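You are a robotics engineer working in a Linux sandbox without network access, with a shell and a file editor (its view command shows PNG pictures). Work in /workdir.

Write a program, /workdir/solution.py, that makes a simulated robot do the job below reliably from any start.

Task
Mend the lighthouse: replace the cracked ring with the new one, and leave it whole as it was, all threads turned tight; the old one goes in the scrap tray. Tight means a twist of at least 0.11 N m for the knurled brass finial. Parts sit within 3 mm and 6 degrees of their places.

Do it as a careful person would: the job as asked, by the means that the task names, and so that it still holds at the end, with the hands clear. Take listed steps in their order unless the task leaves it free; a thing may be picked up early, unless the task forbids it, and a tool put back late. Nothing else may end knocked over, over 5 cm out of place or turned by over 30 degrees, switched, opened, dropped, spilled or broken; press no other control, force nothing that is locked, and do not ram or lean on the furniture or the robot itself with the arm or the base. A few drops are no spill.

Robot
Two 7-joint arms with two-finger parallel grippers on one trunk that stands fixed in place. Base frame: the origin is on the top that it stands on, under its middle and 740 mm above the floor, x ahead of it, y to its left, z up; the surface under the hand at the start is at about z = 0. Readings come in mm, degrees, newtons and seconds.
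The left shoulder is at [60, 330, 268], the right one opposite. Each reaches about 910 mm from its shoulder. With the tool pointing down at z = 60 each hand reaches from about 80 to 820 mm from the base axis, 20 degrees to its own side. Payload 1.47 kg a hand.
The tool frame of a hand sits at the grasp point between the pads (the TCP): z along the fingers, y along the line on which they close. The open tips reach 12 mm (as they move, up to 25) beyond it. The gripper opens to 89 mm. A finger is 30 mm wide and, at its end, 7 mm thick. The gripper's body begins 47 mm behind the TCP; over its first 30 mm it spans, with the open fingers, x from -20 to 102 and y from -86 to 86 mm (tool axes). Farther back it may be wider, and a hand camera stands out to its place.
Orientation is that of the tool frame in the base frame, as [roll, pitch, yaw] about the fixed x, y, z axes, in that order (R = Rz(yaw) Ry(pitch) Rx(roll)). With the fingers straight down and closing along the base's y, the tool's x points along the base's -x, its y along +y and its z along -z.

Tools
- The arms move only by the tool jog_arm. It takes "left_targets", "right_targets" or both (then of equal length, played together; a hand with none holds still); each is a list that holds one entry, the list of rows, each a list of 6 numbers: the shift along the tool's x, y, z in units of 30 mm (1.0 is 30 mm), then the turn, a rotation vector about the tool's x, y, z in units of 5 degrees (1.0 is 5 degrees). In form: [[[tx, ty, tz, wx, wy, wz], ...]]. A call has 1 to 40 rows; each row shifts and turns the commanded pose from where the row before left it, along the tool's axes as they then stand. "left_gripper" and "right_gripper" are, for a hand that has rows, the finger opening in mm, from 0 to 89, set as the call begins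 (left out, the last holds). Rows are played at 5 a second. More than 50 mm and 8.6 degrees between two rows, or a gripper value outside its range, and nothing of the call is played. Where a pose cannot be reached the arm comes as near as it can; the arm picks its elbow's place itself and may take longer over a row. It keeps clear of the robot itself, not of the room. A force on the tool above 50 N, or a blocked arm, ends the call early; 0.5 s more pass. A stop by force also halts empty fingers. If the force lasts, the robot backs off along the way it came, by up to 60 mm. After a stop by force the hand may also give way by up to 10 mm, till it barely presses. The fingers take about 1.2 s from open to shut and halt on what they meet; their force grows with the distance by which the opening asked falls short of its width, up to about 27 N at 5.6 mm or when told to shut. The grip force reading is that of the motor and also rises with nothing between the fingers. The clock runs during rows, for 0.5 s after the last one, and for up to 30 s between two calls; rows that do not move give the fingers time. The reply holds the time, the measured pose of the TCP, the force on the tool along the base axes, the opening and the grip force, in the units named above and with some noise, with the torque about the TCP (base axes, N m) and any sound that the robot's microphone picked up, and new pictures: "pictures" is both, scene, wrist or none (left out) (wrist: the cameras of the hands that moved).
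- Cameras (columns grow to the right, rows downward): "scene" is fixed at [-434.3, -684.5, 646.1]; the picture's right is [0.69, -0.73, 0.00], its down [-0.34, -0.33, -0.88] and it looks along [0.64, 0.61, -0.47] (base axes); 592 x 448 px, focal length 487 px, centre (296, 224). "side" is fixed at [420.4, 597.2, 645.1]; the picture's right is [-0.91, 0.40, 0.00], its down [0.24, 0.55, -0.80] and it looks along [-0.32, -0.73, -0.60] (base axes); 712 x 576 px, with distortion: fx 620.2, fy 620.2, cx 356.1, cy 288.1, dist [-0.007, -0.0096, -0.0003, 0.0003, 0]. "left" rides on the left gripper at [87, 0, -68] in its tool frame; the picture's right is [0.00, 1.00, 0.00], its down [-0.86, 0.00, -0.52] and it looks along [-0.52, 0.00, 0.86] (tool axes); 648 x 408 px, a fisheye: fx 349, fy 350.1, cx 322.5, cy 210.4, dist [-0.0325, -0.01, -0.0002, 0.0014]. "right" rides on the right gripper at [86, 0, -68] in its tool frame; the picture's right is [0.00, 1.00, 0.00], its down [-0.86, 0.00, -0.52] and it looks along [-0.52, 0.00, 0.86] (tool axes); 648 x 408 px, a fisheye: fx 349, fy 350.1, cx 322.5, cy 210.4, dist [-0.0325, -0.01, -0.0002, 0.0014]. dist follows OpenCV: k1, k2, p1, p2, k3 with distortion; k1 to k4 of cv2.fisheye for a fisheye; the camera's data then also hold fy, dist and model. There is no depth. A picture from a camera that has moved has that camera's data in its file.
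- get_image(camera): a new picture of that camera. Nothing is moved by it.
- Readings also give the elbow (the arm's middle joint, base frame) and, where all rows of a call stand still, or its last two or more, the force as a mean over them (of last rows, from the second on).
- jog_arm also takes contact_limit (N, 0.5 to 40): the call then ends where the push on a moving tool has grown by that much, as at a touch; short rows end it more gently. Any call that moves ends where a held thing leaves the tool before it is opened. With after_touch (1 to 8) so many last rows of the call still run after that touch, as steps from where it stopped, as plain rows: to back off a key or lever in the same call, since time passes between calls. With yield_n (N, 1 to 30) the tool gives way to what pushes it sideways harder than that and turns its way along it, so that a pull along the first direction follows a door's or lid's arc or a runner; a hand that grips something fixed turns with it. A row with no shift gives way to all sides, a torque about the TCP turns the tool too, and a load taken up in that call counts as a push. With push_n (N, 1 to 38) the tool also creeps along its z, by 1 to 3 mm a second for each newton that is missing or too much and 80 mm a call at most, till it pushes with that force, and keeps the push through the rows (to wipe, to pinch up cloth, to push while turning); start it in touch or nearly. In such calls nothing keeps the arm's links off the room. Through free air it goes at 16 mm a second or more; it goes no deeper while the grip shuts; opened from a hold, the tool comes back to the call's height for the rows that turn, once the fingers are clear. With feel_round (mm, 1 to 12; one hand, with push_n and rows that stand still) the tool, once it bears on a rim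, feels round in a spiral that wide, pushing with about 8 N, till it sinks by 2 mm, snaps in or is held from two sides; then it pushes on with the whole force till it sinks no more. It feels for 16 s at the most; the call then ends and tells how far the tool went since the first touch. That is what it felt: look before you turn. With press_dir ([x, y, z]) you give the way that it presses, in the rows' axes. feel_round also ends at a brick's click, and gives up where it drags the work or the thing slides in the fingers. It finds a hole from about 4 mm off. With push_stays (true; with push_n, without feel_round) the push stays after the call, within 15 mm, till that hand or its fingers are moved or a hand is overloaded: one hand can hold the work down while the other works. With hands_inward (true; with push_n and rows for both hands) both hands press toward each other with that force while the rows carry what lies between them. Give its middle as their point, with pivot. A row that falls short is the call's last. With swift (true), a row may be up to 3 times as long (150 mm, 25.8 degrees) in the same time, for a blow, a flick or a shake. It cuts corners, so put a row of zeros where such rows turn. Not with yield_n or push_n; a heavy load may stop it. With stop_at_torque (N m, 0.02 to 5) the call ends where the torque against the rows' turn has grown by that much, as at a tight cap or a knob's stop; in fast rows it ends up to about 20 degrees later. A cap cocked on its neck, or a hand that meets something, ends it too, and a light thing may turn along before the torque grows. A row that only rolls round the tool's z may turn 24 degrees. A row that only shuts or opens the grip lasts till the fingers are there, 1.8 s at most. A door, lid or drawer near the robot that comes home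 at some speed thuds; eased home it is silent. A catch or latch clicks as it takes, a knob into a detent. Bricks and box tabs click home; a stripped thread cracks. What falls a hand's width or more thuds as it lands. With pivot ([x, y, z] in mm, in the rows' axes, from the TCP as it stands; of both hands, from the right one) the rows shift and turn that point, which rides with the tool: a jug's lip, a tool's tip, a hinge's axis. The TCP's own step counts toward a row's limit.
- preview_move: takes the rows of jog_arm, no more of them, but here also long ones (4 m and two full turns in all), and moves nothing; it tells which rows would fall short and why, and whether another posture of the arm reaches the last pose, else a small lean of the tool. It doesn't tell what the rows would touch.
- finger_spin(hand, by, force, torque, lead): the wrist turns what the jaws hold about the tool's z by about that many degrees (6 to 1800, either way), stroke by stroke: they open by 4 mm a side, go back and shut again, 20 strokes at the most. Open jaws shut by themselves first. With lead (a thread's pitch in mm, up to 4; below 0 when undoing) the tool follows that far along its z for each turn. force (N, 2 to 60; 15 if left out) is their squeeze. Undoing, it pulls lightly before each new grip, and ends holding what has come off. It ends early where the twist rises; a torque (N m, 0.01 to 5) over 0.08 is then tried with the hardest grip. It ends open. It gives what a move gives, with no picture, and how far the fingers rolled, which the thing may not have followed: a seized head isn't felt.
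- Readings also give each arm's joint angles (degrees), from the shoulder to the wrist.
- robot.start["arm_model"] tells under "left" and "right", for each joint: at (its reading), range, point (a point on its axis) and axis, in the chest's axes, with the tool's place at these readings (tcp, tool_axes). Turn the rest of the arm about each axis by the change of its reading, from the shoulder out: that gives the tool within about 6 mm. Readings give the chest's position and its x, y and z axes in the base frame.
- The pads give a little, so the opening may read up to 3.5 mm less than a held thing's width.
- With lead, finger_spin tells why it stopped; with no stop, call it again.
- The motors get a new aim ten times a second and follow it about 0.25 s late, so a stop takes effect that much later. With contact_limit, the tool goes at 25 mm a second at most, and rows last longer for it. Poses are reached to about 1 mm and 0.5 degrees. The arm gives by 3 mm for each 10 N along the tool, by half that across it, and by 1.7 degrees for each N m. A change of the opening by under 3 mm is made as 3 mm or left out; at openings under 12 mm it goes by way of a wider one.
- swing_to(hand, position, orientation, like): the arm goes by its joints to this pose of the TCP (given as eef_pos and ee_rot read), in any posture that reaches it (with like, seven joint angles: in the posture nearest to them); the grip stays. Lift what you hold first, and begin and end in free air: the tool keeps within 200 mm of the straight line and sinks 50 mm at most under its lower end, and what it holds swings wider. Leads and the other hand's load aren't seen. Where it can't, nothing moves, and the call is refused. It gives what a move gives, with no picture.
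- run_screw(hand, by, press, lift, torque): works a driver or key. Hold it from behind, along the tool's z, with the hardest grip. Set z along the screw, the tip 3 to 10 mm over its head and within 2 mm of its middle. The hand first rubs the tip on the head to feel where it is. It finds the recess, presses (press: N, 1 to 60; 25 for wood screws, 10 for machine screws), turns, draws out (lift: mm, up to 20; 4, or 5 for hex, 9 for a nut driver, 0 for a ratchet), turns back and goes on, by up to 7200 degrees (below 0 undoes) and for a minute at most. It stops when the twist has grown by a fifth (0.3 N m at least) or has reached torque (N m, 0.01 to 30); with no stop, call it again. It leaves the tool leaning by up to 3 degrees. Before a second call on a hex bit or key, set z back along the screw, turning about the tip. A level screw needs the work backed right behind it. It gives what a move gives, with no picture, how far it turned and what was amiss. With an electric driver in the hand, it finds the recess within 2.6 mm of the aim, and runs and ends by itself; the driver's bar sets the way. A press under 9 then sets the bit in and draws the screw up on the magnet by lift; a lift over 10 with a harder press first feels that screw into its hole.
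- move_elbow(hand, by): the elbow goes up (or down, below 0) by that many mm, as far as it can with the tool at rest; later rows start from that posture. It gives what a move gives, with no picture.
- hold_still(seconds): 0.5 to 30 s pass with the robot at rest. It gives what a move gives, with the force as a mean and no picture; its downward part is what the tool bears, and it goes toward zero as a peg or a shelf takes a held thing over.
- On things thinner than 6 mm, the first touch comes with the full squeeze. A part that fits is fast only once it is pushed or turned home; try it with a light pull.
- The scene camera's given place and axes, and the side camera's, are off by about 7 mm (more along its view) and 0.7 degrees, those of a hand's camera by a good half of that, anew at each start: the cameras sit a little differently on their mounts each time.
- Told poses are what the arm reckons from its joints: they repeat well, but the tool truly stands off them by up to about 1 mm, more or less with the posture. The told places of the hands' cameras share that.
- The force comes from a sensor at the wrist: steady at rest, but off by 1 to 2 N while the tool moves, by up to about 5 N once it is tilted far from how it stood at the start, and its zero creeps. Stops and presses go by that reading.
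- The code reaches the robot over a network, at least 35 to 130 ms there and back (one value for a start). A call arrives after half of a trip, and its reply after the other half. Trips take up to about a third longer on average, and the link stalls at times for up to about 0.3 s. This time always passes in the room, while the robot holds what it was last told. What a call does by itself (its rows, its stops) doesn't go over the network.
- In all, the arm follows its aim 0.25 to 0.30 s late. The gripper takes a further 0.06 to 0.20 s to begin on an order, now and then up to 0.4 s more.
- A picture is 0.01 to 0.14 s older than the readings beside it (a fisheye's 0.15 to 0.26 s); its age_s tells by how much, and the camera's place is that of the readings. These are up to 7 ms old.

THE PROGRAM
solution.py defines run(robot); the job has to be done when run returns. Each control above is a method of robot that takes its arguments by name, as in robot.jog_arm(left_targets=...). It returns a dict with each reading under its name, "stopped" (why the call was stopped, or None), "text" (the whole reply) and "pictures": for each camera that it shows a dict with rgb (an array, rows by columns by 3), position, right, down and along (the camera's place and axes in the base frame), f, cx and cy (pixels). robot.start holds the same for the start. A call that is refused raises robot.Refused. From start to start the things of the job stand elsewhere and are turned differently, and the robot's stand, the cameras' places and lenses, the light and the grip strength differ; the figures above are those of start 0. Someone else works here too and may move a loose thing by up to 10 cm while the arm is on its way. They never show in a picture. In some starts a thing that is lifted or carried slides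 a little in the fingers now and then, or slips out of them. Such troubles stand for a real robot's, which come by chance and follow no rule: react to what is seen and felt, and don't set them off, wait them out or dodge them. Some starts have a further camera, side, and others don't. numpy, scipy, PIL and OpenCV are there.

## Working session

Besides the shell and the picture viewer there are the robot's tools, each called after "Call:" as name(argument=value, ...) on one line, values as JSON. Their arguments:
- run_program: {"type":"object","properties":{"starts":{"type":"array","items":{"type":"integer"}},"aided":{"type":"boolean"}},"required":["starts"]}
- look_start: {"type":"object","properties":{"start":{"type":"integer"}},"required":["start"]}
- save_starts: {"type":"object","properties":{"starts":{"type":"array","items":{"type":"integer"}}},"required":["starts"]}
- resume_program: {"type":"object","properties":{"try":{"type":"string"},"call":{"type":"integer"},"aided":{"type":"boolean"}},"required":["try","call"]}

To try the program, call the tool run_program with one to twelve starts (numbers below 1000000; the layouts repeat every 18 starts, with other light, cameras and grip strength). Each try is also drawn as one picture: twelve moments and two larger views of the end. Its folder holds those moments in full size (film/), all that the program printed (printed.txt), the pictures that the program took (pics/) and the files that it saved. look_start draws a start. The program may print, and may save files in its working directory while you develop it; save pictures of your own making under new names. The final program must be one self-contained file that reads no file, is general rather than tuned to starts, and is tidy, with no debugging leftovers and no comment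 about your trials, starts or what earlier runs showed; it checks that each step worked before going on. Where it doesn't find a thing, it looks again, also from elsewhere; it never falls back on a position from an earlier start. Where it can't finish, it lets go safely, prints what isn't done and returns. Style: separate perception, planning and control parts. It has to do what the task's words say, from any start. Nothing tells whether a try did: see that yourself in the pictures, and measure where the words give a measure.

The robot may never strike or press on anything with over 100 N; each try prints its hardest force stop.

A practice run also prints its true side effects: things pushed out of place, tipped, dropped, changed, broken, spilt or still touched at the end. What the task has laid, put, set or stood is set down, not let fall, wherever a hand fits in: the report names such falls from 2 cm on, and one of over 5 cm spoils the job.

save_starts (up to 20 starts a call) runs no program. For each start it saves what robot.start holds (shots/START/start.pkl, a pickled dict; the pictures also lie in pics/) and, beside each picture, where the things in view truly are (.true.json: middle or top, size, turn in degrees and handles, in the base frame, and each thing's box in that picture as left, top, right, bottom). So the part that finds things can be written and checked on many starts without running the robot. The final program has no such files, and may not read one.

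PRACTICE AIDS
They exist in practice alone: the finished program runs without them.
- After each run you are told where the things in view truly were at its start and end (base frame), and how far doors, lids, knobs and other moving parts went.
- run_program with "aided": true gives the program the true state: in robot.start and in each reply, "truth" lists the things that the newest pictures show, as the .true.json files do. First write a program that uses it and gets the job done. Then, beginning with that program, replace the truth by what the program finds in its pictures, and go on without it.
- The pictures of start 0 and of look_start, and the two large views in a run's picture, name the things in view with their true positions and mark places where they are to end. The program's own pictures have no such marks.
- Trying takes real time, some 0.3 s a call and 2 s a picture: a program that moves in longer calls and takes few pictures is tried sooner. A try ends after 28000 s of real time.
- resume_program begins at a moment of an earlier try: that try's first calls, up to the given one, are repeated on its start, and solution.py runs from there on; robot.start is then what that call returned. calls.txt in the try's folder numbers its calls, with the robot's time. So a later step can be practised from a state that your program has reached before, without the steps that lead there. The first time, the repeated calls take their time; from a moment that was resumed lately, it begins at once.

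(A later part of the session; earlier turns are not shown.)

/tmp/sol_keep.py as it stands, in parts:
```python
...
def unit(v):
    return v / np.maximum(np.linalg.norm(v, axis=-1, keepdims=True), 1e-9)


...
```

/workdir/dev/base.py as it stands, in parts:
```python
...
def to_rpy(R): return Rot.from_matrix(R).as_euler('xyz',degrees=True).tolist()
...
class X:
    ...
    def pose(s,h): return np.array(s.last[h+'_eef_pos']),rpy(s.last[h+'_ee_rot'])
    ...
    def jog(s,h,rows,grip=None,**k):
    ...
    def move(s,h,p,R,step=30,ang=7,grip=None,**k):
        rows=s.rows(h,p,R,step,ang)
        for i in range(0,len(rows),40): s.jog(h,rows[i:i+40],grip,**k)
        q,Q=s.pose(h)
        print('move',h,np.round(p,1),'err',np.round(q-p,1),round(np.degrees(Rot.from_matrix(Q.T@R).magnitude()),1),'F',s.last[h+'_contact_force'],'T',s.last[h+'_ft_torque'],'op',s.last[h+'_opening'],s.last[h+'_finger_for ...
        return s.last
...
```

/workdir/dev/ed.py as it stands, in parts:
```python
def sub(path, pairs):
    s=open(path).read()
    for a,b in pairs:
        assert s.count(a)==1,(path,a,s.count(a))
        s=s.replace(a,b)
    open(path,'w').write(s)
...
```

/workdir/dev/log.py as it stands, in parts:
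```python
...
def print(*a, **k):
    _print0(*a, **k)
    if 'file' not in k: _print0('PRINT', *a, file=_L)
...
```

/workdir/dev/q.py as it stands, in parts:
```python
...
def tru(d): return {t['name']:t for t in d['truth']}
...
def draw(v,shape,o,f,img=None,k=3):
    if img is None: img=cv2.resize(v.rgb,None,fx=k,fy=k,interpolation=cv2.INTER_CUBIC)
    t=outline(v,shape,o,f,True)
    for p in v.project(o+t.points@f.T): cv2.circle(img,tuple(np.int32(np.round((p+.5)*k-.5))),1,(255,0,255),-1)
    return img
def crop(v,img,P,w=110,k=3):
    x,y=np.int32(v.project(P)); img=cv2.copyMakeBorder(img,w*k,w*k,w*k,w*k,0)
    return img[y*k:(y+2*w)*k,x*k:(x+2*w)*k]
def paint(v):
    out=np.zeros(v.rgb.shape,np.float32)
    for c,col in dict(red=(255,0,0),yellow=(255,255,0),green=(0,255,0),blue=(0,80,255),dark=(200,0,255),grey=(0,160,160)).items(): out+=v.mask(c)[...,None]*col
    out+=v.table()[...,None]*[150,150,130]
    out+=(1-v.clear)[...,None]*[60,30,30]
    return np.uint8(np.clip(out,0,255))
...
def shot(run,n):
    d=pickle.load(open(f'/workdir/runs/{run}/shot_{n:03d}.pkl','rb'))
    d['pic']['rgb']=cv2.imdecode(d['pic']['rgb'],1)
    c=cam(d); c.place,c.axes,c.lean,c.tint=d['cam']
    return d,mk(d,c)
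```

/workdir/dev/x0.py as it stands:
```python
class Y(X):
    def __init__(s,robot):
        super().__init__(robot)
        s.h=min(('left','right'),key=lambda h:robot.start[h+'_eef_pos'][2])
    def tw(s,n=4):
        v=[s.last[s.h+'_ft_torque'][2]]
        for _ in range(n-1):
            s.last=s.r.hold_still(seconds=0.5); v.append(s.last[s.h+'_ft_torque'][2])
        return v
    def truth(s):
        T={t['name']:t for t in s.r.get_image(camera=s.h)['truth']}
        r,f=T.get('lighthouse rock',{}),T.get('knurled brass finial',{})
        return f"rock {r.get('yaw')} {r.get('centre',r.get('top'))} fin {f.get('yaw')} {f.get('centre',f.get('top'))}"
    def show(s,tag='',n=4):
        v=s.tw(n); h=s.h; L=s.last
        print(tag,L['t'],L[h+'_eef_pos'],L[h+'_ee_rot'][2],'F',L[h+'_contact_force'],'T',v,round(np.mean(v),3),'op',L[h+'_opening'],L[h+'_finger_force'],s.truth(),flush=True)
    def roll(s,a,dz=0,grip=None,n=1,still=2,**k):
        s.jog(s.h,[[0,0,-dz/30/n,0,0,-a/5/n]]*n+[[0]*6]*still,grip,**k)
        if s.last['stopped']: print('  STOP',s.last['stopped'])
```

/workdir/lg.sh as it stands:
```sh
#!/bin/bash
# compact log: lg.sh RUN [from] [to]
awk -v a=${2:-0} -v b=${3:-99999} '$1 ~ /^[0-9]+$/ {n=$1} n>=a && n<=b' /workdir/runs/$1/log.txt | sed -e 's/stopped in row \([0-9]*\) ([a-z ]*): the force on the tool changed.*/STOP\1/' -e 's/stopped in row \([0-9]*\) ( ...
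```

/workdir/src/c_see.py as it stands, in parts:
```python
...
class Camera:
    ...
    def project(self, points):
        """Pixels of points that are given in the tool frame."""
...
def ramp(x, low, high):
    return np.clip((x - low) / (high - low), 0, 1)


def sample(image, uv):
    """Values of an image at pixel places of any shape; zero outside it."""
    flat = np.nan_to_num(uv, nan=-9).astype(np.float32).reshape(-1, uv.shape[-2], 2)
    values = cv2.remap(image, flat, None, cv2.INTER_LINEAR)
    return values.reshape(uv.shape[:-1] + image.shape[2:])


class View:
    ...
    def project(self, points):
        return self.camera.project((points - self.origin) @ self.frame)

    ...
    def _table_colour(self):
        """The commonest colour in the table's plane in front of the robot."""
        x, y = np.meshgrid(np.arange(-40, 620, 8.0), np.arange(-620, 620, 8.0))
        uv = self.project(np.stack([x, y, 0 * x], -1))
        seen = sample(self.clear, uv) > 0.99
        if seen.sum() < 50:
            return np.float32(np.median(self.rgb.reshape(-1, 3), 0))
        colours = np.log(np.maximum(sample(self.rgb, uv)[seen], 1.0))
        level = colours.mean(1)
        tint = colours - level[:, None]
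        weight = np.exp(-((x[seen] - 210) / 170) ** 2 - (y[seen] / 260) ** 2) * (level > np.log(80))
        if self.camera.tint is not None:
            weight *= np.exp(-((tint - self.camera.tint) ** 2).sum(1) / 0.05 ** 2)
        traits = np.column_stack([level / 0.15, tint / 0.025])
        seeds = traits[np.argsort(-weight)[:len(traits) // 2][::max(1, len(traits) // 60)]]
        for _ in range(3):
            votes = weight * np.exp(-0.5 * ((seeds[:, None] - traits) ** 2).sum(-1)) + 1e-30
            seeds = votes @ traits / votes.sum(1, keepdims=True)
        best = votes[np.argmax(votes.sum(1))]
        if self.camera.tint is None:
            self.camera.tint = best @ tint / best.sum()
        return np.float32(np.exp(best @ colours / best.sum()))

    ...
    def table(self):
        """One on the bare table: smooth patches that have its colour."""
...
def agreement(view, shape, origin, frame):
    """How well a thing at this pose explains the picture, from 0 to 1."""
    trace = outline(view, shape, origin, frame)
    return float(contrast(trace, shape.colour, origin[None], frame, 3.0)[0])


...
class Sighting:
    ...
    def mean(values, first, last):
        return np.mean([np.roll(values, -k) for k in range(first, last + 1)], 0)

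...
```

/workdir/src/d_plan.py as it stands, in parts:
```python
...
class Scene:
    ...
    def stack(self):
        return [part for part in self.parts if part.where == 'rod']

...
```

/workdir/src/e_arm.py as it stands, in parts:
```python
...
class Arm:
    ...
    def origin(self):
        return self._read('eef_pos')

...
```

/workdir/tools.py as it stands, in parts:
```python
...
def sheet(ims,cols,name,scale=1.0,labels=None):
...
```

```bash
cd /workdir && cut -c1-260 $(ls -d runs/* | tail -1)/printed.txt | grep -v "^grip\|^move"
```

```text
  STOP stopped in row 2 (left hand): the torque grew by the amount asked; the commanded pose is now the measured one
stroke0 88.1 [240.2, 250.1, 162.9] -89.1 F [-0.5, 0.3, 0.7] T [0.07] 0.07 op 22.9 23.3 rock -90.0 [240.0, 250.0, 73.0] fin -85.0 [240.0, 250.0, 148.0]
stroke1 98.3 [240.2, 250.1, 163.7] 85.6 F [0.4, 0.2, 0.2] T [0.01] 0.01 op 22.9 22.4 rock -90.0 [240.0, 250.0, 73.0] fin 95.0 [240.0, 250.0, 148.0]
stroke2 108.3 [240.2, 249.3, 164.2] 86.2 F [-2.0, -2.6, 0.0] T [-0.02] -0.02 op 22.9 22.9 rock -90.0 [240.0, 250.0, 73.0] fin -85.0 [240.0, 250.0, 149.0]
stroke3 118.8 [240.4, 249.2, 165.4] 86.1 F [-3.0, -1.8, 2.6] T [-0.01] -0.01 op 22.9 22.8 rock -90.0 [240.0, 250.0, 73.0] fin 94.0 [240.0, 250.0, 149.0]
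stroke4 130.2 [240.0, 249.6, 165.4] 85.8 F [2.5, -3.1, -0.2] T [0.0] 0.0 op 22.9 23.4 rock -90.0 [240.0, 250.0, 73.0] fin -86.0 [240.0, 250.0, 150.0]
stroke5 140.4 [240.2, 249.8, 166.3] 85.4 F [0.2, 0.2, -0.1] T [0.02] 0.02 op 22.9 22.8 rock -90.0 [240.0, 250.0, 73.0] fin 94.0 [240.0, 250.0, 150.0]
stroke6 150.3 [240.3, 249.7, 166.2] 85.7 F [-0.2, 0.5, 0.0] T [0.02] 0.02 op 22.9 22.7 rock -90.0 [240.0, 250.0, 73.0] fin -86.0 [240.0, 250.0, 151.0]
stroke7 160.3 [240.3, 250.1, 166.0] 85.6 F [-0.3, 0.6, 0.0] T [0.01] 0.01 op 22.9 22.9 rock -90.0 [240.0, 250.0, 73.0] fin 94.0 [240.0, 250.0, 151.0]
stroke8 170.8 [240.2, 249.8, 167.5] 85.7 F [0.0, 0.6, -0.1] T [0.01] 0.01 op 22.9 22.7 rock -90.0 [240.0, 250.0, 73.0] fin -87.0 [240.0, 250.0, 152.0]
stroke9 181.5 [240.3, 249.7, 168.6] 86.3 F [-1.2, 0.8, 3.3] T [0.0] 0.0 op 22.9 22.7 rock -90.0 [240.0, 250.0, 73.0] fin 94.0 [240.0, 250.0, 152.0]
stroke10 192.1 [240.5, 249.3, 168.2] 85.9 F [-1.0, -2.8, 0.3] T [-0.02] -0.02 op 22.9 23.1 rock -90.0 [240.0, 250.0, 73.0] fin -86.0 [240.0, 250.0, 153.0]
stroke11 202.6 [240.1, 249.8, 168.8] 85.9 F [-0.9, -2.9, -0.1] T [-0.03] -0.03 op 22.9 22.7 rock -90.0 [240.0, 250.0, 73.0] fin 94.0 [240.0, 250.0, 153.0]
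stroke12 213.8 [240.3, 250.0, 168.9] 85.7 F [-1.1, -3.2, 0.0] T [0.0] 0.0 op 22.9 23.0 rock -90.0 [240.0, 250.0, 73.0] fin -86.0 [240.0, 250.0, 154.0]
stroke13 223.6 [240.1, 250.5, 168.8] 85.8 F [0.9, 4.0, 1.2] T [0.0] 0.0 op 22.9 22.6 rock -90.0 [240.0, 250.0, 73.0] fin 94.0 [240.0, 250.0, 154.0]
stroke14 233.1 [240.0, 249.3, 169.1] 85.7 F [0.3, 0.3, 0.1] T [0.0] 0.0 op 22.9 22.2 rock -90.0 [240.0, 250.0, 73.0] fin -86.0 [240.0, 250.0, 154.0]
pull 234.3 [240.0, 249.1, 169.9] 85.6 F [0.1, 0.1, -0.2] T [0.0] 0.0 op 22.9 22.6 rock -90.0 [240.0, 250.0, 73.0] fin -86.0 [240.0, 250.0, 155.0]
pull 235.6 [240.0, 249.2, 170.6] 85.6 F [-0.1, 0.0, -0.3] T [0.0] 0.0 op 22.9 22.4 rock -90.0 [240.0, 250.0, 73.0] fin -86.0 [240.0, 250.0, 156.0]
pull 236.8 [239.7, 249.2, 171.5] 85.6 F [-0.1, 0.2, -0.5] T [0.0] 0.0 op 22.9 22.8 rock -90.0 [240.0, 250.0, 73.0] fin -86.0 [240.0, 250.0, 157.0]
pull 238.1 [239.9, 249.3, 172.4] 85.6 F [-0.2, 0.1, -0.5] T [0.0] 0.0 op 22.9 22.7 rock -90.0 [240.0, 250.0, 73.0] fin -86.0 [240.0, 250.0, 157.0]
```

```bash
cd /workdir
cat > dev/e13.py <<'E'
def run(robot):
    x=Y(robot); h=x.h
    p0,R0=x.pose(h); a0=to_rpy(R0)[2]
    def back():
        x.roll(0,grip=35,still=1); a=(a0-x.last[h+'_ee_rot'][2]+30)%360-30
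        if abs(a)>5: x.roll(a,n=int(abs(a)/20)+1)
        if np.linalg.norm(x.pose(h)[0]-p0)>0.9: x.move(h,p0,x.pose(h)[1])
    def turn(step,n,**k):
        a=x.last[h+'_ee_rot'][2]
        x.jog(h,[[0]*6]*2+[[0,0,0,0,0,step/5]]*n,0,**k)
        x.show(f"{k} {step}x{n} rolled {(a-x.last[h+'_ee_rot'][2]+30)%360-30:.1f} {(x.last['stopped'] or '')[:18]}",1)
    for _ in range(4):
        turn(20,9,stop_at_torque=0.05)
        s=x.last['stopped']; back()
        if s: break
    for tq in (0.06,0.08,0.10,0.11,0.12,0.13,0.14,0.15,0.16,0.18,0.2):
        turn(1.5,16,stop_at_torque=tq); back()
    for _ in range(3):
        turn(10,2); back()
    for tq in (0.12,0.14,0.16):
        turn(1.5,12,stop_at_torque=tq); back()
    for tq in (0.06,0.08,0.1,0.12):
        turn(-1.5,4,stop_at_torque=tq); back()
E
cat dev/base.py dev/x0.py dev/e13.py > solution.py; ./lg.sh 016_start0 428 436
```

```text
428 724.4 r roll<stroke<tighten [142.1,-151.2,161.9] [0.5,-24.9] F [-5.2,-0.3,1.2] T 0.02 op 22.8 27.3 
429 728.4 r roll<roll_back<tighten [143.6,-151.8,162.7] [-0.4,155.1] F [-0.1,0.2,0.3] T 0.01 op 34.4 0.1 
430 733.2 r roll<stroke<tighten [142.5,-150.2,162.3] [0.3,-24.5] F [-4.1,3.4,0.5] T 0.02 op 22.8 27.2 
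431 737.2 r roll<roll_back<tighten [143.9,-151.2,161.7] [-0.2,155.3] F [0.1,0.0,0.2] T 0.01 op 34.8 0.1 
432 738.4 r go<trim [142.5,-151.3,162.8] [-0.2,155.3] F [0.1,0.0,0.3] T 0.01 op 34.8 0.0 
433 742.6 r roll<stroke<tighten [143.3,-151.3,162.5] [-0.2,-24.6] F [3.6,1.8,1.6] T 0.07 op 22.8 26.9 
434 746.0 r roll<roll_back<tighten [142.6,-151.6,161.7] [-0.1,155.4] F [0.0,-0.1,0.3] T 0.0 op 34.8 0.0 
435 747.7 r roll<stroke<tighten [142.7,-151.4,161.7] [-0.1,149.6] F [0.8,-0.6,0.3] T -0.07 op 22.8 26.5 STOP4 the torque grew by the amount asked; th
436 749.8 r roll<roll_back<wring [142.8,-151.3,162.5] [-0.1,155.5] F [-0.1,-0.1,0.1] T 0.01 op 34.8 0.1 
```

Call:
resume_program(try="016_start6", call=404, aided=true)

```text
start 6: the program ran to its end; ended at 821 s after 77 calls; force stops 0; side effects: none; picture: runs/022_start6/film.png
truly, at the start (base frame, mm): new ring middle [270.0, 378.0, 15.0], turned 126.0 degrees; railed gallery middle [240.0, 250.0, 92.0], turned -90.0 degrees; lighthouse lantern middle [240.0, 250.0, 103.0], turned -90.0 degrees; lighthouse roof middle [240.0, 250.0, 127.0], turned -90.0 degrees; knurled brass finial middle [240.0, 250.0, 148.0], turned -90.0 degrees; cracked ring middle [240.0, 250.0, 67.0], turned -90.0 degrees; mayak scrap top [210.0, 540.0, 4.0], turned -85.0 degrees; leaflet middle [467.0, -3.0, 133.0], turned -78.0 degrees; scrap tray middle [210.0, 540.0, 13.0], turned -85.0 degrees; lighthouse rock middle [240.0, 250.0, 73.0], turned -90.0 degrees; glue bottle middle [645.0, 650.0, 60.0], turned -90.0 degrees
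truly, at the end (base frame, mm): new ring middle [238.0, 251.0, 67.0], turned 117.0 degrees; railed gallery middle [237.0, 251.0, 92.0], turned -61.0 degrees; lighthouse lantern middle [237.0, 251.0, 103.0], turned -61.0 degrees; lighthouse roof middle [237.0, 251.0, 127.0], turned -60.0 degrees; knurled brass finial middle [237.0, 251.0, 148.0], turned 70.0 degrees; cracked ring middle [210.0, 540.0, 19.0], turned 38.0 degrees; mayak scrap top [210.0, 540.0, 4.0], turned -85.0 degrees; lighthouse rock middle [237.0, 251.0, 73.0], turned -61.0 degrees; scrap tray middle [210.0, 540.0, 13.0], turned -85.0 degrees; leaflet middle [467.0, -3.0, 133.0], turned -78.0 degrees
 -0.07, -0.02] op 34.8 0.1 J7 65.2 
{'stop_at_torque': 0.18} 1.5x16 rolled 1.1 stopped in row 5 ( 776.9 [236.9, 250.7, 162.4] 60.7 F [-0.5, -0.4, 0.4] T [-0.15] -0.15 op 22.9 22.5 rock -61.0 [237.0, 251.0, 73.0] fin 73.0 [237.0, 251.0, 148.0]
{'stop_at_torque': 0.2} 1.5x16 rolled 2.2 stopped in row 5 ( 780.5 [237.0, 250.8, 162.3] 59.0 F [-0.6, -0.6, 0.3] T [-0.14] -0.14 op 22.9 23.0 rock -61.0 [237.0, 251.0, 73.0] fin 73.0 [237.0, 251.0, 148.0]
{} 10x2 rolled 19.6  784.9 [237.1, 250.9, 162.0] 46.5 F [-0.3, -0.1, 0.4] T [0.09] 0.09 op 22.9 23.0 rock -61.0 [237.0, 251.0, 73.0] fin 70.0 [237.0, 251.0, 148.0]
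{} 10x2 rolled 19.9  789.7 [237.0, 250.8, 162.5] 46.5 F [-0.5, 0.2, 0.4] T [0.08] 0.08 op 22.9 22.5 rock -61.0 [237.0, 251.0, 73.0] fin 70.0 [237.0, 251.0, 148.0]
{} 10x2 rolled 19.7  794.2 [237.0, 250.8, 162.2] 46.1 F [-0.4, -0.5, 0.0] T [0.12] 0.12 op 22.9 23.2 rock -61.0 [237.0, 251.0, 73.0] fin 70.0 [237.0, 251.0, 148.0]
{'stop_at_torque': 0.12} 1.5x12 rolled 0.7 stopped in row 4 ( 799.2 [236.9, 250.7, 161.9] 65.2 F [-0.6, -0.6, 0.2] T [-0.08] -0.08 op 22.9 23.0 rock -61.0 [237.0, 251.0, 73.0] fin 70.0 [237.0, 251.0, 148.0]
{'stop_at_torque': 0.14} 1.5x12 rolled 1.1 stopped in row 5 ( 802.4 [236.9, 250.7, 161.9] 64.1 F [-0.8, -0.4, 0.2] T [-0.17] -0.17 op 22.9 23.0 rock -61.0 [237.0, 251.0, 73.0] fin 70.0 [237.0, 251.0, 148.0]
{'stop_at_torque': 0.16} 1.5x12 rolled 2.8 stopped in row 5 ( 805.9 [237.4, 250.6, 161.6] 61.8 F [-0.9, -0.1, 0.3] T [-0.16] -0.16 op 22.9 22.7 rock -61.0 [237.0, 251.0, 73.0] fin 70.0 [237.0, 251.0, 148.0]
{'stop_at_torque': 0.06} -1.5x4 rolled -0.3 stopped in row 4 ( 809.2 [237.4, 250.6, 161.6] 62.7 F [-1.0, -0.7, 0.2] T [0.06] 0.06 op 22.9 23.1 rock -61.0 [237.0, 251.0, 73.0] fin 70.0 [237.0, 251.0, 148.0]
{'stop_at_torque': 0.08} -1.5x4 rolled -0.4 stopped in row 4 ( 812.5 [237.4, 250.5, 161.5] 63.0 F [-1.2, -0.5, 0.5] T [0.09] 0.09 op 22.9 22.9 rock -61.0 [237.0, 251.0, 73.0] fin 70.0 [237.0, 251.0, 148.0]
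move left [237.  250.6 162.3] err [0.3 0.5 0.1] 0.0 F [-0.5, -0.4, 0.2] T [0.05, -0.07, -0.01] op 34.8 0.0 J7 66.6 
{'stop_at_torque': 0.1} -1.5x4 rolled -0.3 stopped in row 4 ( 816.4 [237.2, 251.1, 162.4] 63.2 F [-0.6, -0.1, 0.4] T [0.12] 0.12 op 22.9 22.5 rock -61.0 [237.0, 251.0, 73.0] fin 70.0 [237.0, 251.0, 148.0]
{'stop_at_torque': 0.12} -1.5x4 rolled -0.8 stopped in row 4 ( 819.6 [237.2, 251.0, 162.3] 64.0 F [-0.6, -0.3, 0.3] T [0.11] 0.11 op 22.9 22.4 rock -61.0 [237.0, 251.0, 73.0] fin 70.0 [237.0, 251.0, 148.0]
```

```bash
cd /workdir && cut -c1-260 $(ls -d runs/* | tail -1)/printed.txt | grep -v "^grip\|^move"
```

```text
{'stop_at_torque': 0.05} 20x9 rolled 152.6 stopped in row 11  728.8 [237.3, 251.0, 161.9] -86.6 F [-1.6, -0.6, 0.5] T [-0.04] -0.04 op 22.9 22.8 rock -61.0 [237.0, 251.0, 73.0] fin 108.0 [237.0, 251.0, 148.0]
{'stop_at_torque': 0.06} 1.5x16 rolled 15.9 stopped in row 14  738.5 [237.4, 251.1, 161.7] 50.4 F [-0.1, -0.8, 0.4] T [-0.05] -0.05 op 22.9 23.1 rock -61.0 [237.0, 251.0, 73.0] fin 92.0 [237.0, 251.0, 148.0]
{'stop_at_torque': 0.08} 1.5x16 rolled 6.4 stopped in row 7 ( 745.4 [237.3, 251.0, 162.3] 59.6 F [-0.3, 0.1, 0.7] T [-0.04] -0.04 op 22.9 22.8 rock -61.0 [237.0, 251.0, 73.0] fin 86.0 [237.0, 251.0, 148.0]
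{'stop_at_torque': 0.1} 1.5x16 rolled 3.4 stopped in row 5 ( 750.5 [237.3, 250.9, 161.9] 63.0 F [0.0, 0.3, 0.3] T [-0.1] -0.1 op 22.9 22.8 rock -61.0 [237.0, 251.0, 73.0] fin 83.0 [237.0, 251.0, 148.0]
{'stop_at_torque': 0.11} 1.5x16 rolled 2.0 stopped in row 5 ( 753.8 [237.3, 250.9, 161.9] 61.0 F [-1.0, 0.2, 0.6] T [-0.11] -0.11 op 22.9 23.1 rock -61.0 [237.0, 251.0, 73.0] fin 81.0 [237.0, 251.0, 148.0]
{'stop_at_torque': 0.12} 1.5x16 rolled 1.4 stopped in row 5 ( 757.8 [237.3, 250.9, 161.8] 59.8 F [0.3, -0.7, 0.3] T [-0.08] -0.08 op 22.9 22.5 rock -61.0 [237.0, 251.0, 73.0] fin 80.0 [237.0, 251.0, 148.0]
{'stop_at_torque': 0.13} 1.5x16 rolled 1.2 stopped in row 5 ( 762.4 [237.0, 250.5, 161.7] 65.1 F [-0.8, -0.3, 0.3] T [-0.13] -0.13 op 22.9 23.3 rock -61.0 [237.0, 251.0, 73.0] fin 79.0 [237.0, 251.0, 148.0]
{'stop_at_torque': 0.14} 1.5x16 rolled 1.2 stopped in row 5 ( 765.9 [237.0, 250.5, 161.6] 63.9 F [-0.3, -0.6, 0.3] T [-0.14] -0.14 op 22.9 23.0 rock -61.0 [237.0, 251.0, 73.0] fin 77.0 [237.0, 251.0, 148.0]
{'stop_at_torque': 0.15} 1.5x16 rolled 1.4 stopped in row 5 ( 769.3 [237.0, 250.4, 161.5] 62.5 F [-0.4, -0.5, 0.3] T [-0.14] -0.14 op 22.9 23.0 rock -61.0 [237.0, 251.0, 73.0] fin 75.0 [237.0, 251.0, 148.0]
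{'stop_at_torque': 0.16} 1.5x16 rolled 0.9 stopped in row 5 ( 772.7 [237.0, 250.4, 161.5] 61.8 F [-0.5, -0.2, 0.7] T [-0.12] -0.12 op 22.9 22.5 rock -61.0 [237.0, 251.0, 73.0] fin 74.0 [237.0, 251.0, 148.0]
{'stop_at_torque': 0.18} 1.5x16 rolled 1.1 stopped in row 5 ( 776.9 [236.9, 250.7, 162.4] 60.7 F [-0.5, -0.4, 0.4] T [-0.15] -0.15 op 22.9 22.5 rock -61.0 [237.0, 251.0, 73.0] fin 73.0 [237.0, 251.0, 148.0]
{'stop_at_torque': 0.2} 1.5x16 rolled 2.2 stopped in row 5 ( 780.5 [237.0, 250.8, 162.3] 59.0 F [-0.6, -0.6, 0.3] T [-0.14] -0.14 op 22.9 23.0 rock -61.0 [237.0, 251.0, 73.0] fin 73.0 [237.0, 251.0, 148.0]
{} 10x2 rolled 19.6  784.9 [237.1, 250.9, 162.0] 46.5 F [-0.3, -0.1, 0.4] T [0.09] 0.09 op 22.9 23.0 rock -61.0 [237.0, 251.0, 73.0] fin 70.0 [237.0, 251.0, 148.0]
{} 10x2 rolled 19.9  789.7 [237.0, 250.8, 162.5] 46.5 F [-0.5, 0.2, 0.4] T [0.08] 0.08 op 22.9 22.5 rock -61.0 [237.0, 251.0, 73.0] fin 70.0 [237.0, 251.0, 148.0]
{} 10x2 rolled 19.7  794.2 [237.0, 250.8, 162.2] 46.1 F [-0.4, -0.5, 0.0] T [0.12] 0.12 op 22.9 23.2 rock -61.0 [237.0, 251.0, 73.0] fin 70.0 [237.0, 251.0, 148.0]
{'stop_at_torque': 0.12} 1.5x12 rolled 0.7 stopped in row 4 ( 799.2 [236.9, 250.7, 161.9] 65.2 F [-0.6, -0.6, 0.2] T [-0.08] -0.08 op 22.9 23.0 rock -61.0 [237.0, 251.0, 73.0] fin 70.0 [237.0, 251.0, 148.0]
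{'stop_at_torque': 0.14} 1.5x12 rolled 1.1 stopped in row 5 ( 802.4 [236.9, 250.7, 161.9] 64.1 F [-0.8, -0.4, 0.2] T [-0.17] -0.17 op 22.9 23.0 rock -61.0 [237.0, 251.0, 73.0] fin 70.0 [237.0, 251.0, 148.0]
{'stop_at_torque': 0.16} 1.5x12 rolled 2.8 stopped in row 5 ( 805.9 [237.4, 250.6, 161.6] 61.8 F [-0.9, -0.1, 0.3] T [-0.16] -0.16 op 22.9 22.7 rock -61.0 [237.0, 251.0, 73.0] fin 70.0 [237.0, 251.0, 148.0]
{'stop_at_torque': 0.06} -1.5x4 rolled -0.3 stopped in row 4 ( 809.2 [237.4, 250.6, 161.6] 62.7 F [-1.0, -0.7, 0.2] T [0.06] 0.06 op 22.9 23.1 rock -61.0 [237.0, 251.0, 73.0] fin 70.0 [237.0, 251.0, 148.0]
{'stop_at_torque': 0.08} -1.5x4 rolled -0.4 stopped in row 4 ( 812.5 [237.4, 250.5, 161.5] 63.0 F [-1.2, -0.5, 0.5] T [0.09] 0.09 op 22.9 22.9 rock -61.0 [237.0, 251.0, 73.0] fin 70.0 [237.0, 251.0, 148.0]
{'stop_at_torque': 0.1} -1.5x4 rolled -0.3 stopped in row 4 ( 816.4 [237.2, 251.1, 162.4] 63.2 F [-0.6, -0.1, 0.4] T [0.12] 0.12 op 22.9 22.5 rock -61.0 [237.0, 251.0, 73.0] fin 70.0 [237.0, 251.0, 148.0]
{'stop_at_torque': 0.12} -1.5x4 rolled -0.8 stopped in row 4 ( 819.6 [237.2, 251.0, 162.3] 64.0 F [-0.6, -0.3, 0.3] T [0.11] 0.11 op 22.9 22.4 rock -61.0 [237.0, 251.0, 73.0] fin 70.0 [237.0, 251.0, 148.0]
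```

```bash
cd /workdir
cat dev/q.py; grep -n -A2 "PIC \(3[3-9]\|4[0-3]\) " runs/016_start0/log.txt | grep -v "^--" | cut -c1-150 | grep -v "go<\|feel<"; grep -n -B1 "dark" runs/016_start6/log.txt runs/014_start3/log.txt | cut -c1-170 | grep -v "^--"
```

```text
import sys,time; sys.path.insert(0,'/workdir')
import glob
for f in sorted(glob.glob('/workdir/src/[a-c]_*.py')): exec(open(f).read())
from tools import shots, truth, sheet, load
np.set_printoptions(suppress=True,precision=2,linewidth=200)
def cam(d): return Camera(d['pic'],*d['pose'])
def mk(d,c=None): return View(d['pic']['rgb'],c or cam(d),*d['pose'],d['opening'])
def tru(d): return {t['name']:t for t in d['truth']}
NAMES={'new ring':RING,'cracked ring':RING,'railed gallery':GALLERY,'lighthouse lantern':LANTERN,'lighthouse roof':ROOF,'knurled brass finial':FINIAL}
def draw(v,shape,o,f,img=None,k=3):
    if img is None: img=cv2.resize(v.rgb,None,fx=k,fy=k,interpolation=cv2.INTER_CUBIC)
    t=outline(v,shape,o,f,True)
    for p in v.project(o+t.points@f.T): cv2.circle(img,tuple(np.int32(np.round((p+.5)*k-.5))),1,(255,0,255),-1)
    return img
def crop(v,img,P,w=110,k=3):
    x,y=np.int32(v.project(P)); img=cv2.copyMakeBorder(img,w*k,w*k,w*k,w*k,0)
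    return img[y*k:(y+2*w)*k,x*k:(x+2*w)*k]
def paint(v):
    out=np.zeros(v.rgb.shape,np.float32)
    for c,col in dict(red=(255,0,0),yellow=(255,255,0),green=(0,255,0),blue=(0,80,255),dark=(200,0,255),grey=(0,160,160)).items(): out+=v.mask(c)[...,None]*col
    out+=v.table()[...,None]*[150,150,130]
    out+=(1-v.clear)[...,None]*[60,30,30]
    return np.uint8(np.clip(out,0,255))
import pickle
def shot(run,n):
    d=pickle.load(open(f'/workdir/runs/{run}/shot_{n:03d}.pkl','rb'))
    d['pic']['rgb']=cv2.imdecode(d['pic']['rgb'],1)
    c=cam(d); c.place,c.axes,c.lean,c.tint=d['cam']
    return d,mk(d,c)
248:PIC 33 look<take<fetch<bring
249-   fit dark [275.4 180.4   0. ] 0.59 moved 0.2 err [ 1.4 -0.6  0. ] tilt 0 yaw -49.0
251:PIC 34 look<take<fetch<bring
252-   fit dark [279.1 187.4   0. ] 0.24 moved 8.0 err [5.1 6.4 0. ] tilt 0 yaw -49.0
253-PRINT Trying again: the gallery is not where it was.
257:PIC 35 look<find<bring
258-   fit dark [275.5 180.    0. ] 0.93 moved 7.5 err [ 1.5 -1.   0. ] tilt 0 yaw -49.0
260:PIC 36 look<find<bring
261-   fit dark [275.3 180.3   0. ] 0.97 moved 7.3 err [ 1.3 -0.7  0. ] tilt 0 yaw -49.0
263:PIC 37 look<take<fetch<bring
264-   fit dark [275.5 180.5   0. ] 0.62 moved 0.2 err [ 1.5 -0.5  0. ] tilt 0 yaw -49.0
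266:PIC 38 look<take<fetch<bring
267-   fit dark [279.2 187.7   0. ] 0.26 moved 8.1 err [5.2 6.7 0. ] tilt 0 yaw -49.0
268-PRINT Trying again: the gallery is not where it was.
272:PIC 39 look<find<bring
273-   fit dark [275.6 179.7   0. ] 0.93 moved 8.5 err [ 1.6 -1.3  0. ] tilt 0 yaw -49.0
275:PIC 40 look<find<bring
276-   fit dark [275.  180.5   0. ] 0.96 moved 5.4 err [ 1.  -0.5  0. ] tilt 0 yaw -49.0
278:PIC 41 look<take<fetch<bring
279-   fit dark [275.6 180.7   0. ] 0.61 moved 0.6 err [ 1.6 -0.3  0. ] tilt 0 yaw -49.0
281:PIC 42 look<take<fetch<bring
282-   fit dark [275.3 180.8   0. ] 0.34 moved 0.3 err [ 1.3 -0.2  0. ] tilt 0 yaw -49.0
283-PRINT Trying again: the gallery is not where it was.
287:PIC 43 look<find<bring
288-   fit dark [275.7 179.9   0. ] 0.92 moved 7.7 err [ 1.7 -1.1  0. ] tilt 0 yaw -49.0
runs/016_start6/log.txt-156-   fit blue [236.8 251.2   0. ] 0.75 moved 0.5 err [-0.2  0.2  0. ] tilt 0 yaw -60.0
runs/016_start6/log.txt:157:   onrod dark [236.8 251.   80.3] 0.62 err [-0.2 -0.  -1.7] tilt 0 yaw -60.0
runs/016_start6/log.txt-164-PIC 20 look<set_down<bring
runs/016_start6/log.txt:165:   held dark [ 0.2 -0.  25.6] 0.4 score 0.37 change [ 0.2 -0.   0.8] err [-0.4  0.4  1. ] tilt 0 yaw -51.0
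runs/016_start6/log.txt-171-PIC 21 look<set_down<bring
runs/016_start6/log.txt:172:   fit dark [518.  451.2   0. ] 0.20 moved 0.7 err [-0.   0.2  0. ] tilt 0 yaw -52.0
runs/016_start6/log.txt-175-PIC 22 look<find<bring
runs/016_start6/log.txt:176:   fit dark [517.6 452.3   0. ] 0.90 moved 7.1 err [-0.4  1.3  0. ] tilt 0 yaw -52.0
runs/016_start6/log.txt-178-PIC 23 look<find<bring
runs/016_start6/log.txt:179:   fit dark [517.9 450.8   0. ] 0.97 moved 6.5 err [-0.1 -0.2  0. ] tilt 0 yaw -52.0
runs/016_start6/log.txt-262-PIC 34 look<take<fetch<bring
runs/016_start6/log.txt:263:   fit dark [518.  451.2   0. ] 0.71 moved 0.4 err [0.  0.2 0. ] tilt 0 yaw -52.0
runs/016_start6/log.txt-265-PIC 35 look<take<fetch<bring
runs/016_start6/log.txt:266:   fit dark [518.3 451.3   0. ] 0.39 moved 0.3 err [0.3 0.3 0. ] tilt 0 yaw -52.0
runs/016_start6/log.txt-270-PIC 36 look<aim<thread_on<bring
runs/016_start6/log.txt:271:   held dark [-0.6  0.  25.6] 0.1 score 0.81 change [-0.8  0.   0.8] err [0.1 0.7 0.3] tilt 0 yaw -60.0
runs/016_start6/log.txt-280-PIC 37 look<aim<thread_on<bring
runs/016_start6/log.txt:281:   held dark [-0.6  0.  25.6] -0.0 score 0.81 change [-0. -0.  0.] err [-0.   0.2  1.2] tilt 0 yaw -61.0
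runs/016_start6/log.txt-298-   fit blue [236.8 250.8   0. ] 0.75 moved 0.4 err [-0.2 -0.2  0. ] tilt 0 yaw -60.0
runs/016_start6/log.txt:299:   onrod dark [236.8 251.3  80.6] 0.62 err [-0.2  0.3 -1.4] tilt 0 yaw -60.0
runs/014_start3/log.txt-201-PIC 17 look<set_down<bring
runs/014_start3/log.txt:202:   held dark [-0.1  0.  24.4] 0.5 score 0.87 change [0.2 0.  0.5] err [-0.4  0.4  0.7] tilt 0 yaw -28.0
runs/014_start3/log.txt-209-PIC 18 look<set_down<bring
runs/014_start3/log.txt:210:   fit dark [300.3 110.3   0. ] 0.71 moved 0.4 err [0.3 0.3 0. ] tilt 0 yaw -28.0
runs/014_start3/log.txt-290-PIC 29 look<take<fetch<bring
runs/014_start3/log.txt:291:   fit dark [300.1 110.3   0. ] 0.78 moved 0.2 err [0.1 0.3 0. ] tilt 0 yaw -28.0
runs/014_start3/log.txt-293-PIC 30 look<take<fetch<bring
runs/014_start3/log.txt:294:   fit dark [300.2 110.1   0. ] 0.50 moved 0.2 err [0.2 0.1 0. ] tilt 0 yaw -28.0
runs/014_start3/log.txt-302-PIC 31 look<aim<thread_on<bring
runs/014_start3/log.txt:303:   held dark [-1.1  0.  24.8] -0.1 score 0.82 change [-0.9  0.   0.4] err [-0.4  0.2  0.6] tilt 0 yaw -90.0
runs/014_start3/log.txt-319-   fit blue [239.5 -50.3   0. ] 0.76 moved 0.1 err [-0.5 -0.3  0. ] tilt 0 yaw -90.0
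runs/014_start3/log.txt:320:   fit dark [239.4 -51.   82. ] 0.62 moved 0.7 err [-0.6 -0.   0. ] tilt 0 yaw -90.0
```

```bash
cd /workdir && cat > dev/q8.py <<'E'
exec(open('/workdir/dev/q.py').read())
ims=[]
for run,n in (('016_start0',33),('016_start0',34),('016_start6',20),('016_start6',21),('016_start6',35),('014_start3',30)):
    d,v=shot(run,n); t=tru(d)['railed gallery']; P=np.array(t['centre'])-10*UP
    a=crop(v,draw(v,GALLERY.shape,P,np.eye(3),k=2),P+10*UP,w=100,k=2); b=crop(v,cv2.resize(paint(v),None,fx=2,fy=2),P+10*UP,w=100,k=2)
    ims.append(np.vstack([a,b])); print(run,n,v.white,agreement(v,GALLERY.shape,P,np.eye(3)))
sheet(ims,cols=3) if 0 else None
from PIL import Image
Image.fromarray(np.vstack([np.hstack(ims[:3]),np.hstack(ims[3:])])).save('/workdir/v/a.png')
E
python3 dev/q8.py
```

```text
016_start0 33 [149.33 133.65 112.43] 0.42678725719451904
016_start0 34 [134.07 118.61  98.75] 0.1483224779367447
016_start6 20 [95.3  89.72 85.61] 0.36146917939186096
016_start6 21 [103.4   97.36  92.84] 0.2039269655942917
016_start6 35 [104.56 101.33 102.17] 0.35635456442832947
014_start3 30 [189.47 185.8  175.86] 0.48720523715019226
```

View /workdir/v/a.png

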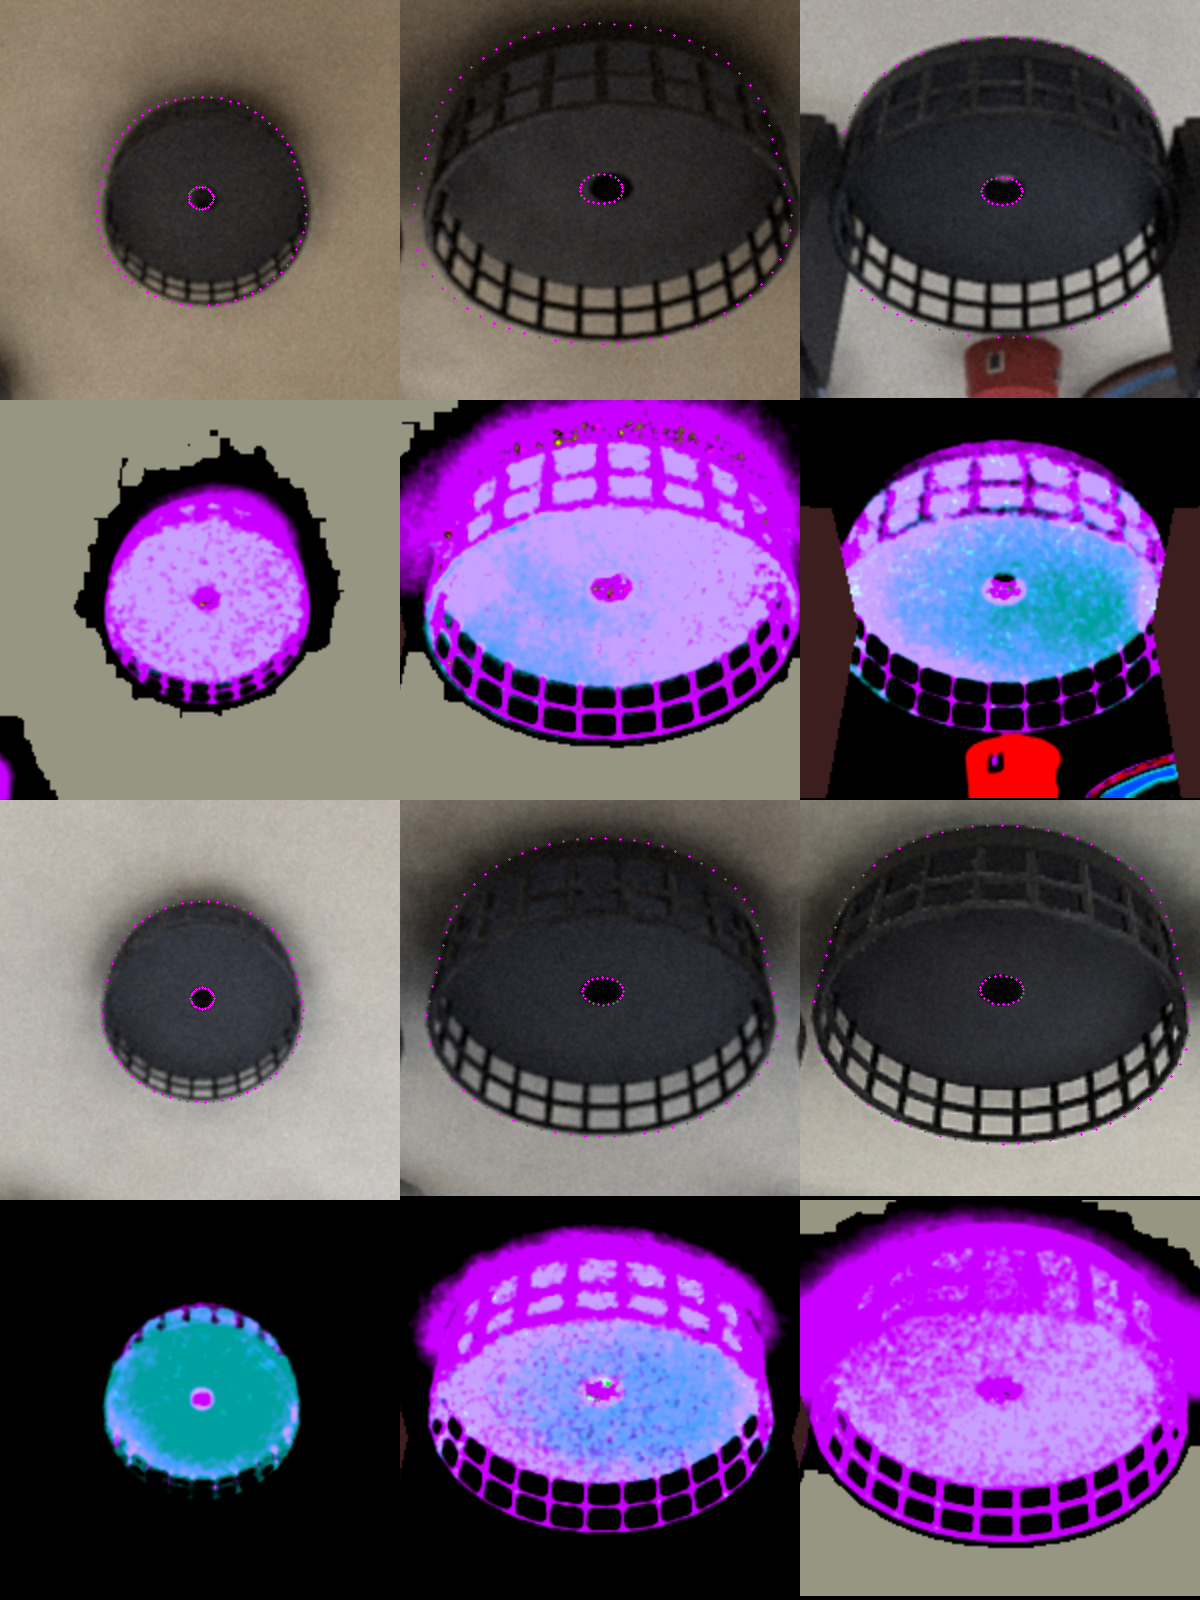

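```bash
cd /workdir && cat dev/ed.py && python3 - <<'E'
import sys; sys.path.insert(0,'dev')
from ed import *
sub('src/c_see.py',[("""        weight = np.exp(-((x[seen] - 210) / 170) ** 2 - (y[seen] / 260) ** 2) * (level > np.log(80))
""","""        weight = (likely * unit(self.position - points)[..., 2] ** 2)[seen] * (level > np.log(80))
"""),("""        uv = self.project(np.stack([x, y, 0 * x], -1))
        seen = sample(self.clear, uv) > 0.99
        if seen""","""        points = np.stack([x, y, 0 * x], -1)
        likely = np.exp(-((x - 210) / 170) ** 2 - (y / 260) ** 2) \\
            + ramp(self.origin[2], 260, 200) * np.exp(-((x - self.origin[0]) ** 2 + (y - self.origin[1]) ** 2) / 120 ** 2)
        uv = self.project(points)
        seen = sample(self.clear, uv) > 0.99
        if seen"""),('''"""The commonest colour in the table's plane in front of the robot."""''','''"""The commonest colour in the table's plane, in front of the robot and under a hand at work."""''')])
E
cat > dev/q9.py <<'E'
exec(open('/workdir/dev/q.py').read())
for run in sys.argv[1:]:
    out=[]
    for f in sorted(glob.glob(f'/workdir/runs/{run}/shot_*.pkl')):
        n=int(f[-7:-4]); d,v=shot(run,n); out.append(f"{n}:{v.white.mean():.0f}/{v.table().mean():.2f}")
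    print(run,' '.join(out))
E
python3 dev/q9.py 016_start0 016_start6 016_start2
```

```text
def sub(path, pairs):
    s=open(path).read()
    for a,b in pairs:
        assert s.count(a)==1,(path,a,s.count(a))
        s=s.replace(a,b)
    open(path,'w').write(s)
def between(path,a,b,new):
    s=open(path).read(); i=s.index(a); j=s.index(b,i) if b else len(s)
    open(path,'w').write(s[:i]+new+s[j:])
016_start0 0:162/0.58 1:141/0.38 2:149/0.41 3:142/0.49 4:149/0.37 5:133/0.43 6:134/0.48 7:135/0.42 8:134/0.44 9:140/0.58 10:133/0.54 11:137/0.40 12:126/0.57 13:128/0.61 14:132/0.40 15:140/0.52 16:137/0.52 17:138/0.41 18:134/0.58 19:131/0.62 20:132/0.43 21:130/0.58 22:113/0.52 23:115/0.56 24:125/0.46 25:123/0.52 26:129/0.13 27:138/0.48 28:130/0.50 29:132/0.63 30:118/0.65 31:128/0.55 32:132/0.54 33:128/0.65 34:113/0.67 35:127/0.58 36:139/0.51 37:131/0.65 38:111/0.67 39:125/0.59 40:140/0.49 41:141/0.65 42:119/0.68 43:139/0.60 44:128/0.50 45:126/0.65 46:123/0.68 47:131/0.38 48:128/0.42 49:136/0.53 50:124/0.67 51:127/0.43 52:134/0.40 53:134/0.63 54:113/0.68 55:122/0.40 56:141/0.41 57:122/0.57 58:133/0.75 59:133/0.53 60:136/0.53 61:127/0.48
016_start6 0:215/0.48 1:164/0.24 2:167/0.30 3:177/0.43 4:193/0.42 5:195/0.48 6:184/0.53 7:177/0.46 8:191/0.51 9:192/0.52 10:183/0.51 11:167/0.67 12:168/0.66 13:210/0.50 14:188/0.57 15:196/0.60 16:190/0.51 17:163/0.70 18:163/0.72 19:186/0.52 20:164/0.70 21:182/0.73 22:186/0.56 23:196/0.55 24:187/0.50 25:190/0.48 26:169/0.55 27:165/0.60 28:170/0.61 29:190/0.61 30:176/0.51 31:179/0.42 32:188/0.42 33:188/0.45 34:166/0.74 35:148/0.74 36:186/0.47 37:205/0.48 38:193/0.54 39:182/0.73 40:168/0.77 41:192/0.49 42:184/0.53 43:183/0.57 44:180/0.75 45:198/0.51 46:199/0.54 47:177/0.69 48:150/0.76 49:183/0.42 50:183/0.41 51:182/0.52
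016_start2 0:177/0.37 1:174/0.22 2:183/0.42 3:168/0.46 4:172/0.52 5:171/0.50 6:170/0.56 7:165/0.50 8:174/0.49 9:172/0.51 10:171/0.54 11:170/0.50 12:167/0.54 13:170/0.52 14:183/0.51 15:172/0.57 16:178/0.54 17:184/0.55 18:153/0.58 19:167/0.56 20:161/0.58 21:144/0.35 22:167/0.41 23:178/0.49 24:165/0.49 25:150/0.49 26:164/0.49 27:170/0.49 28:162/0.49 29:172/0.49 30:156/0.49
```

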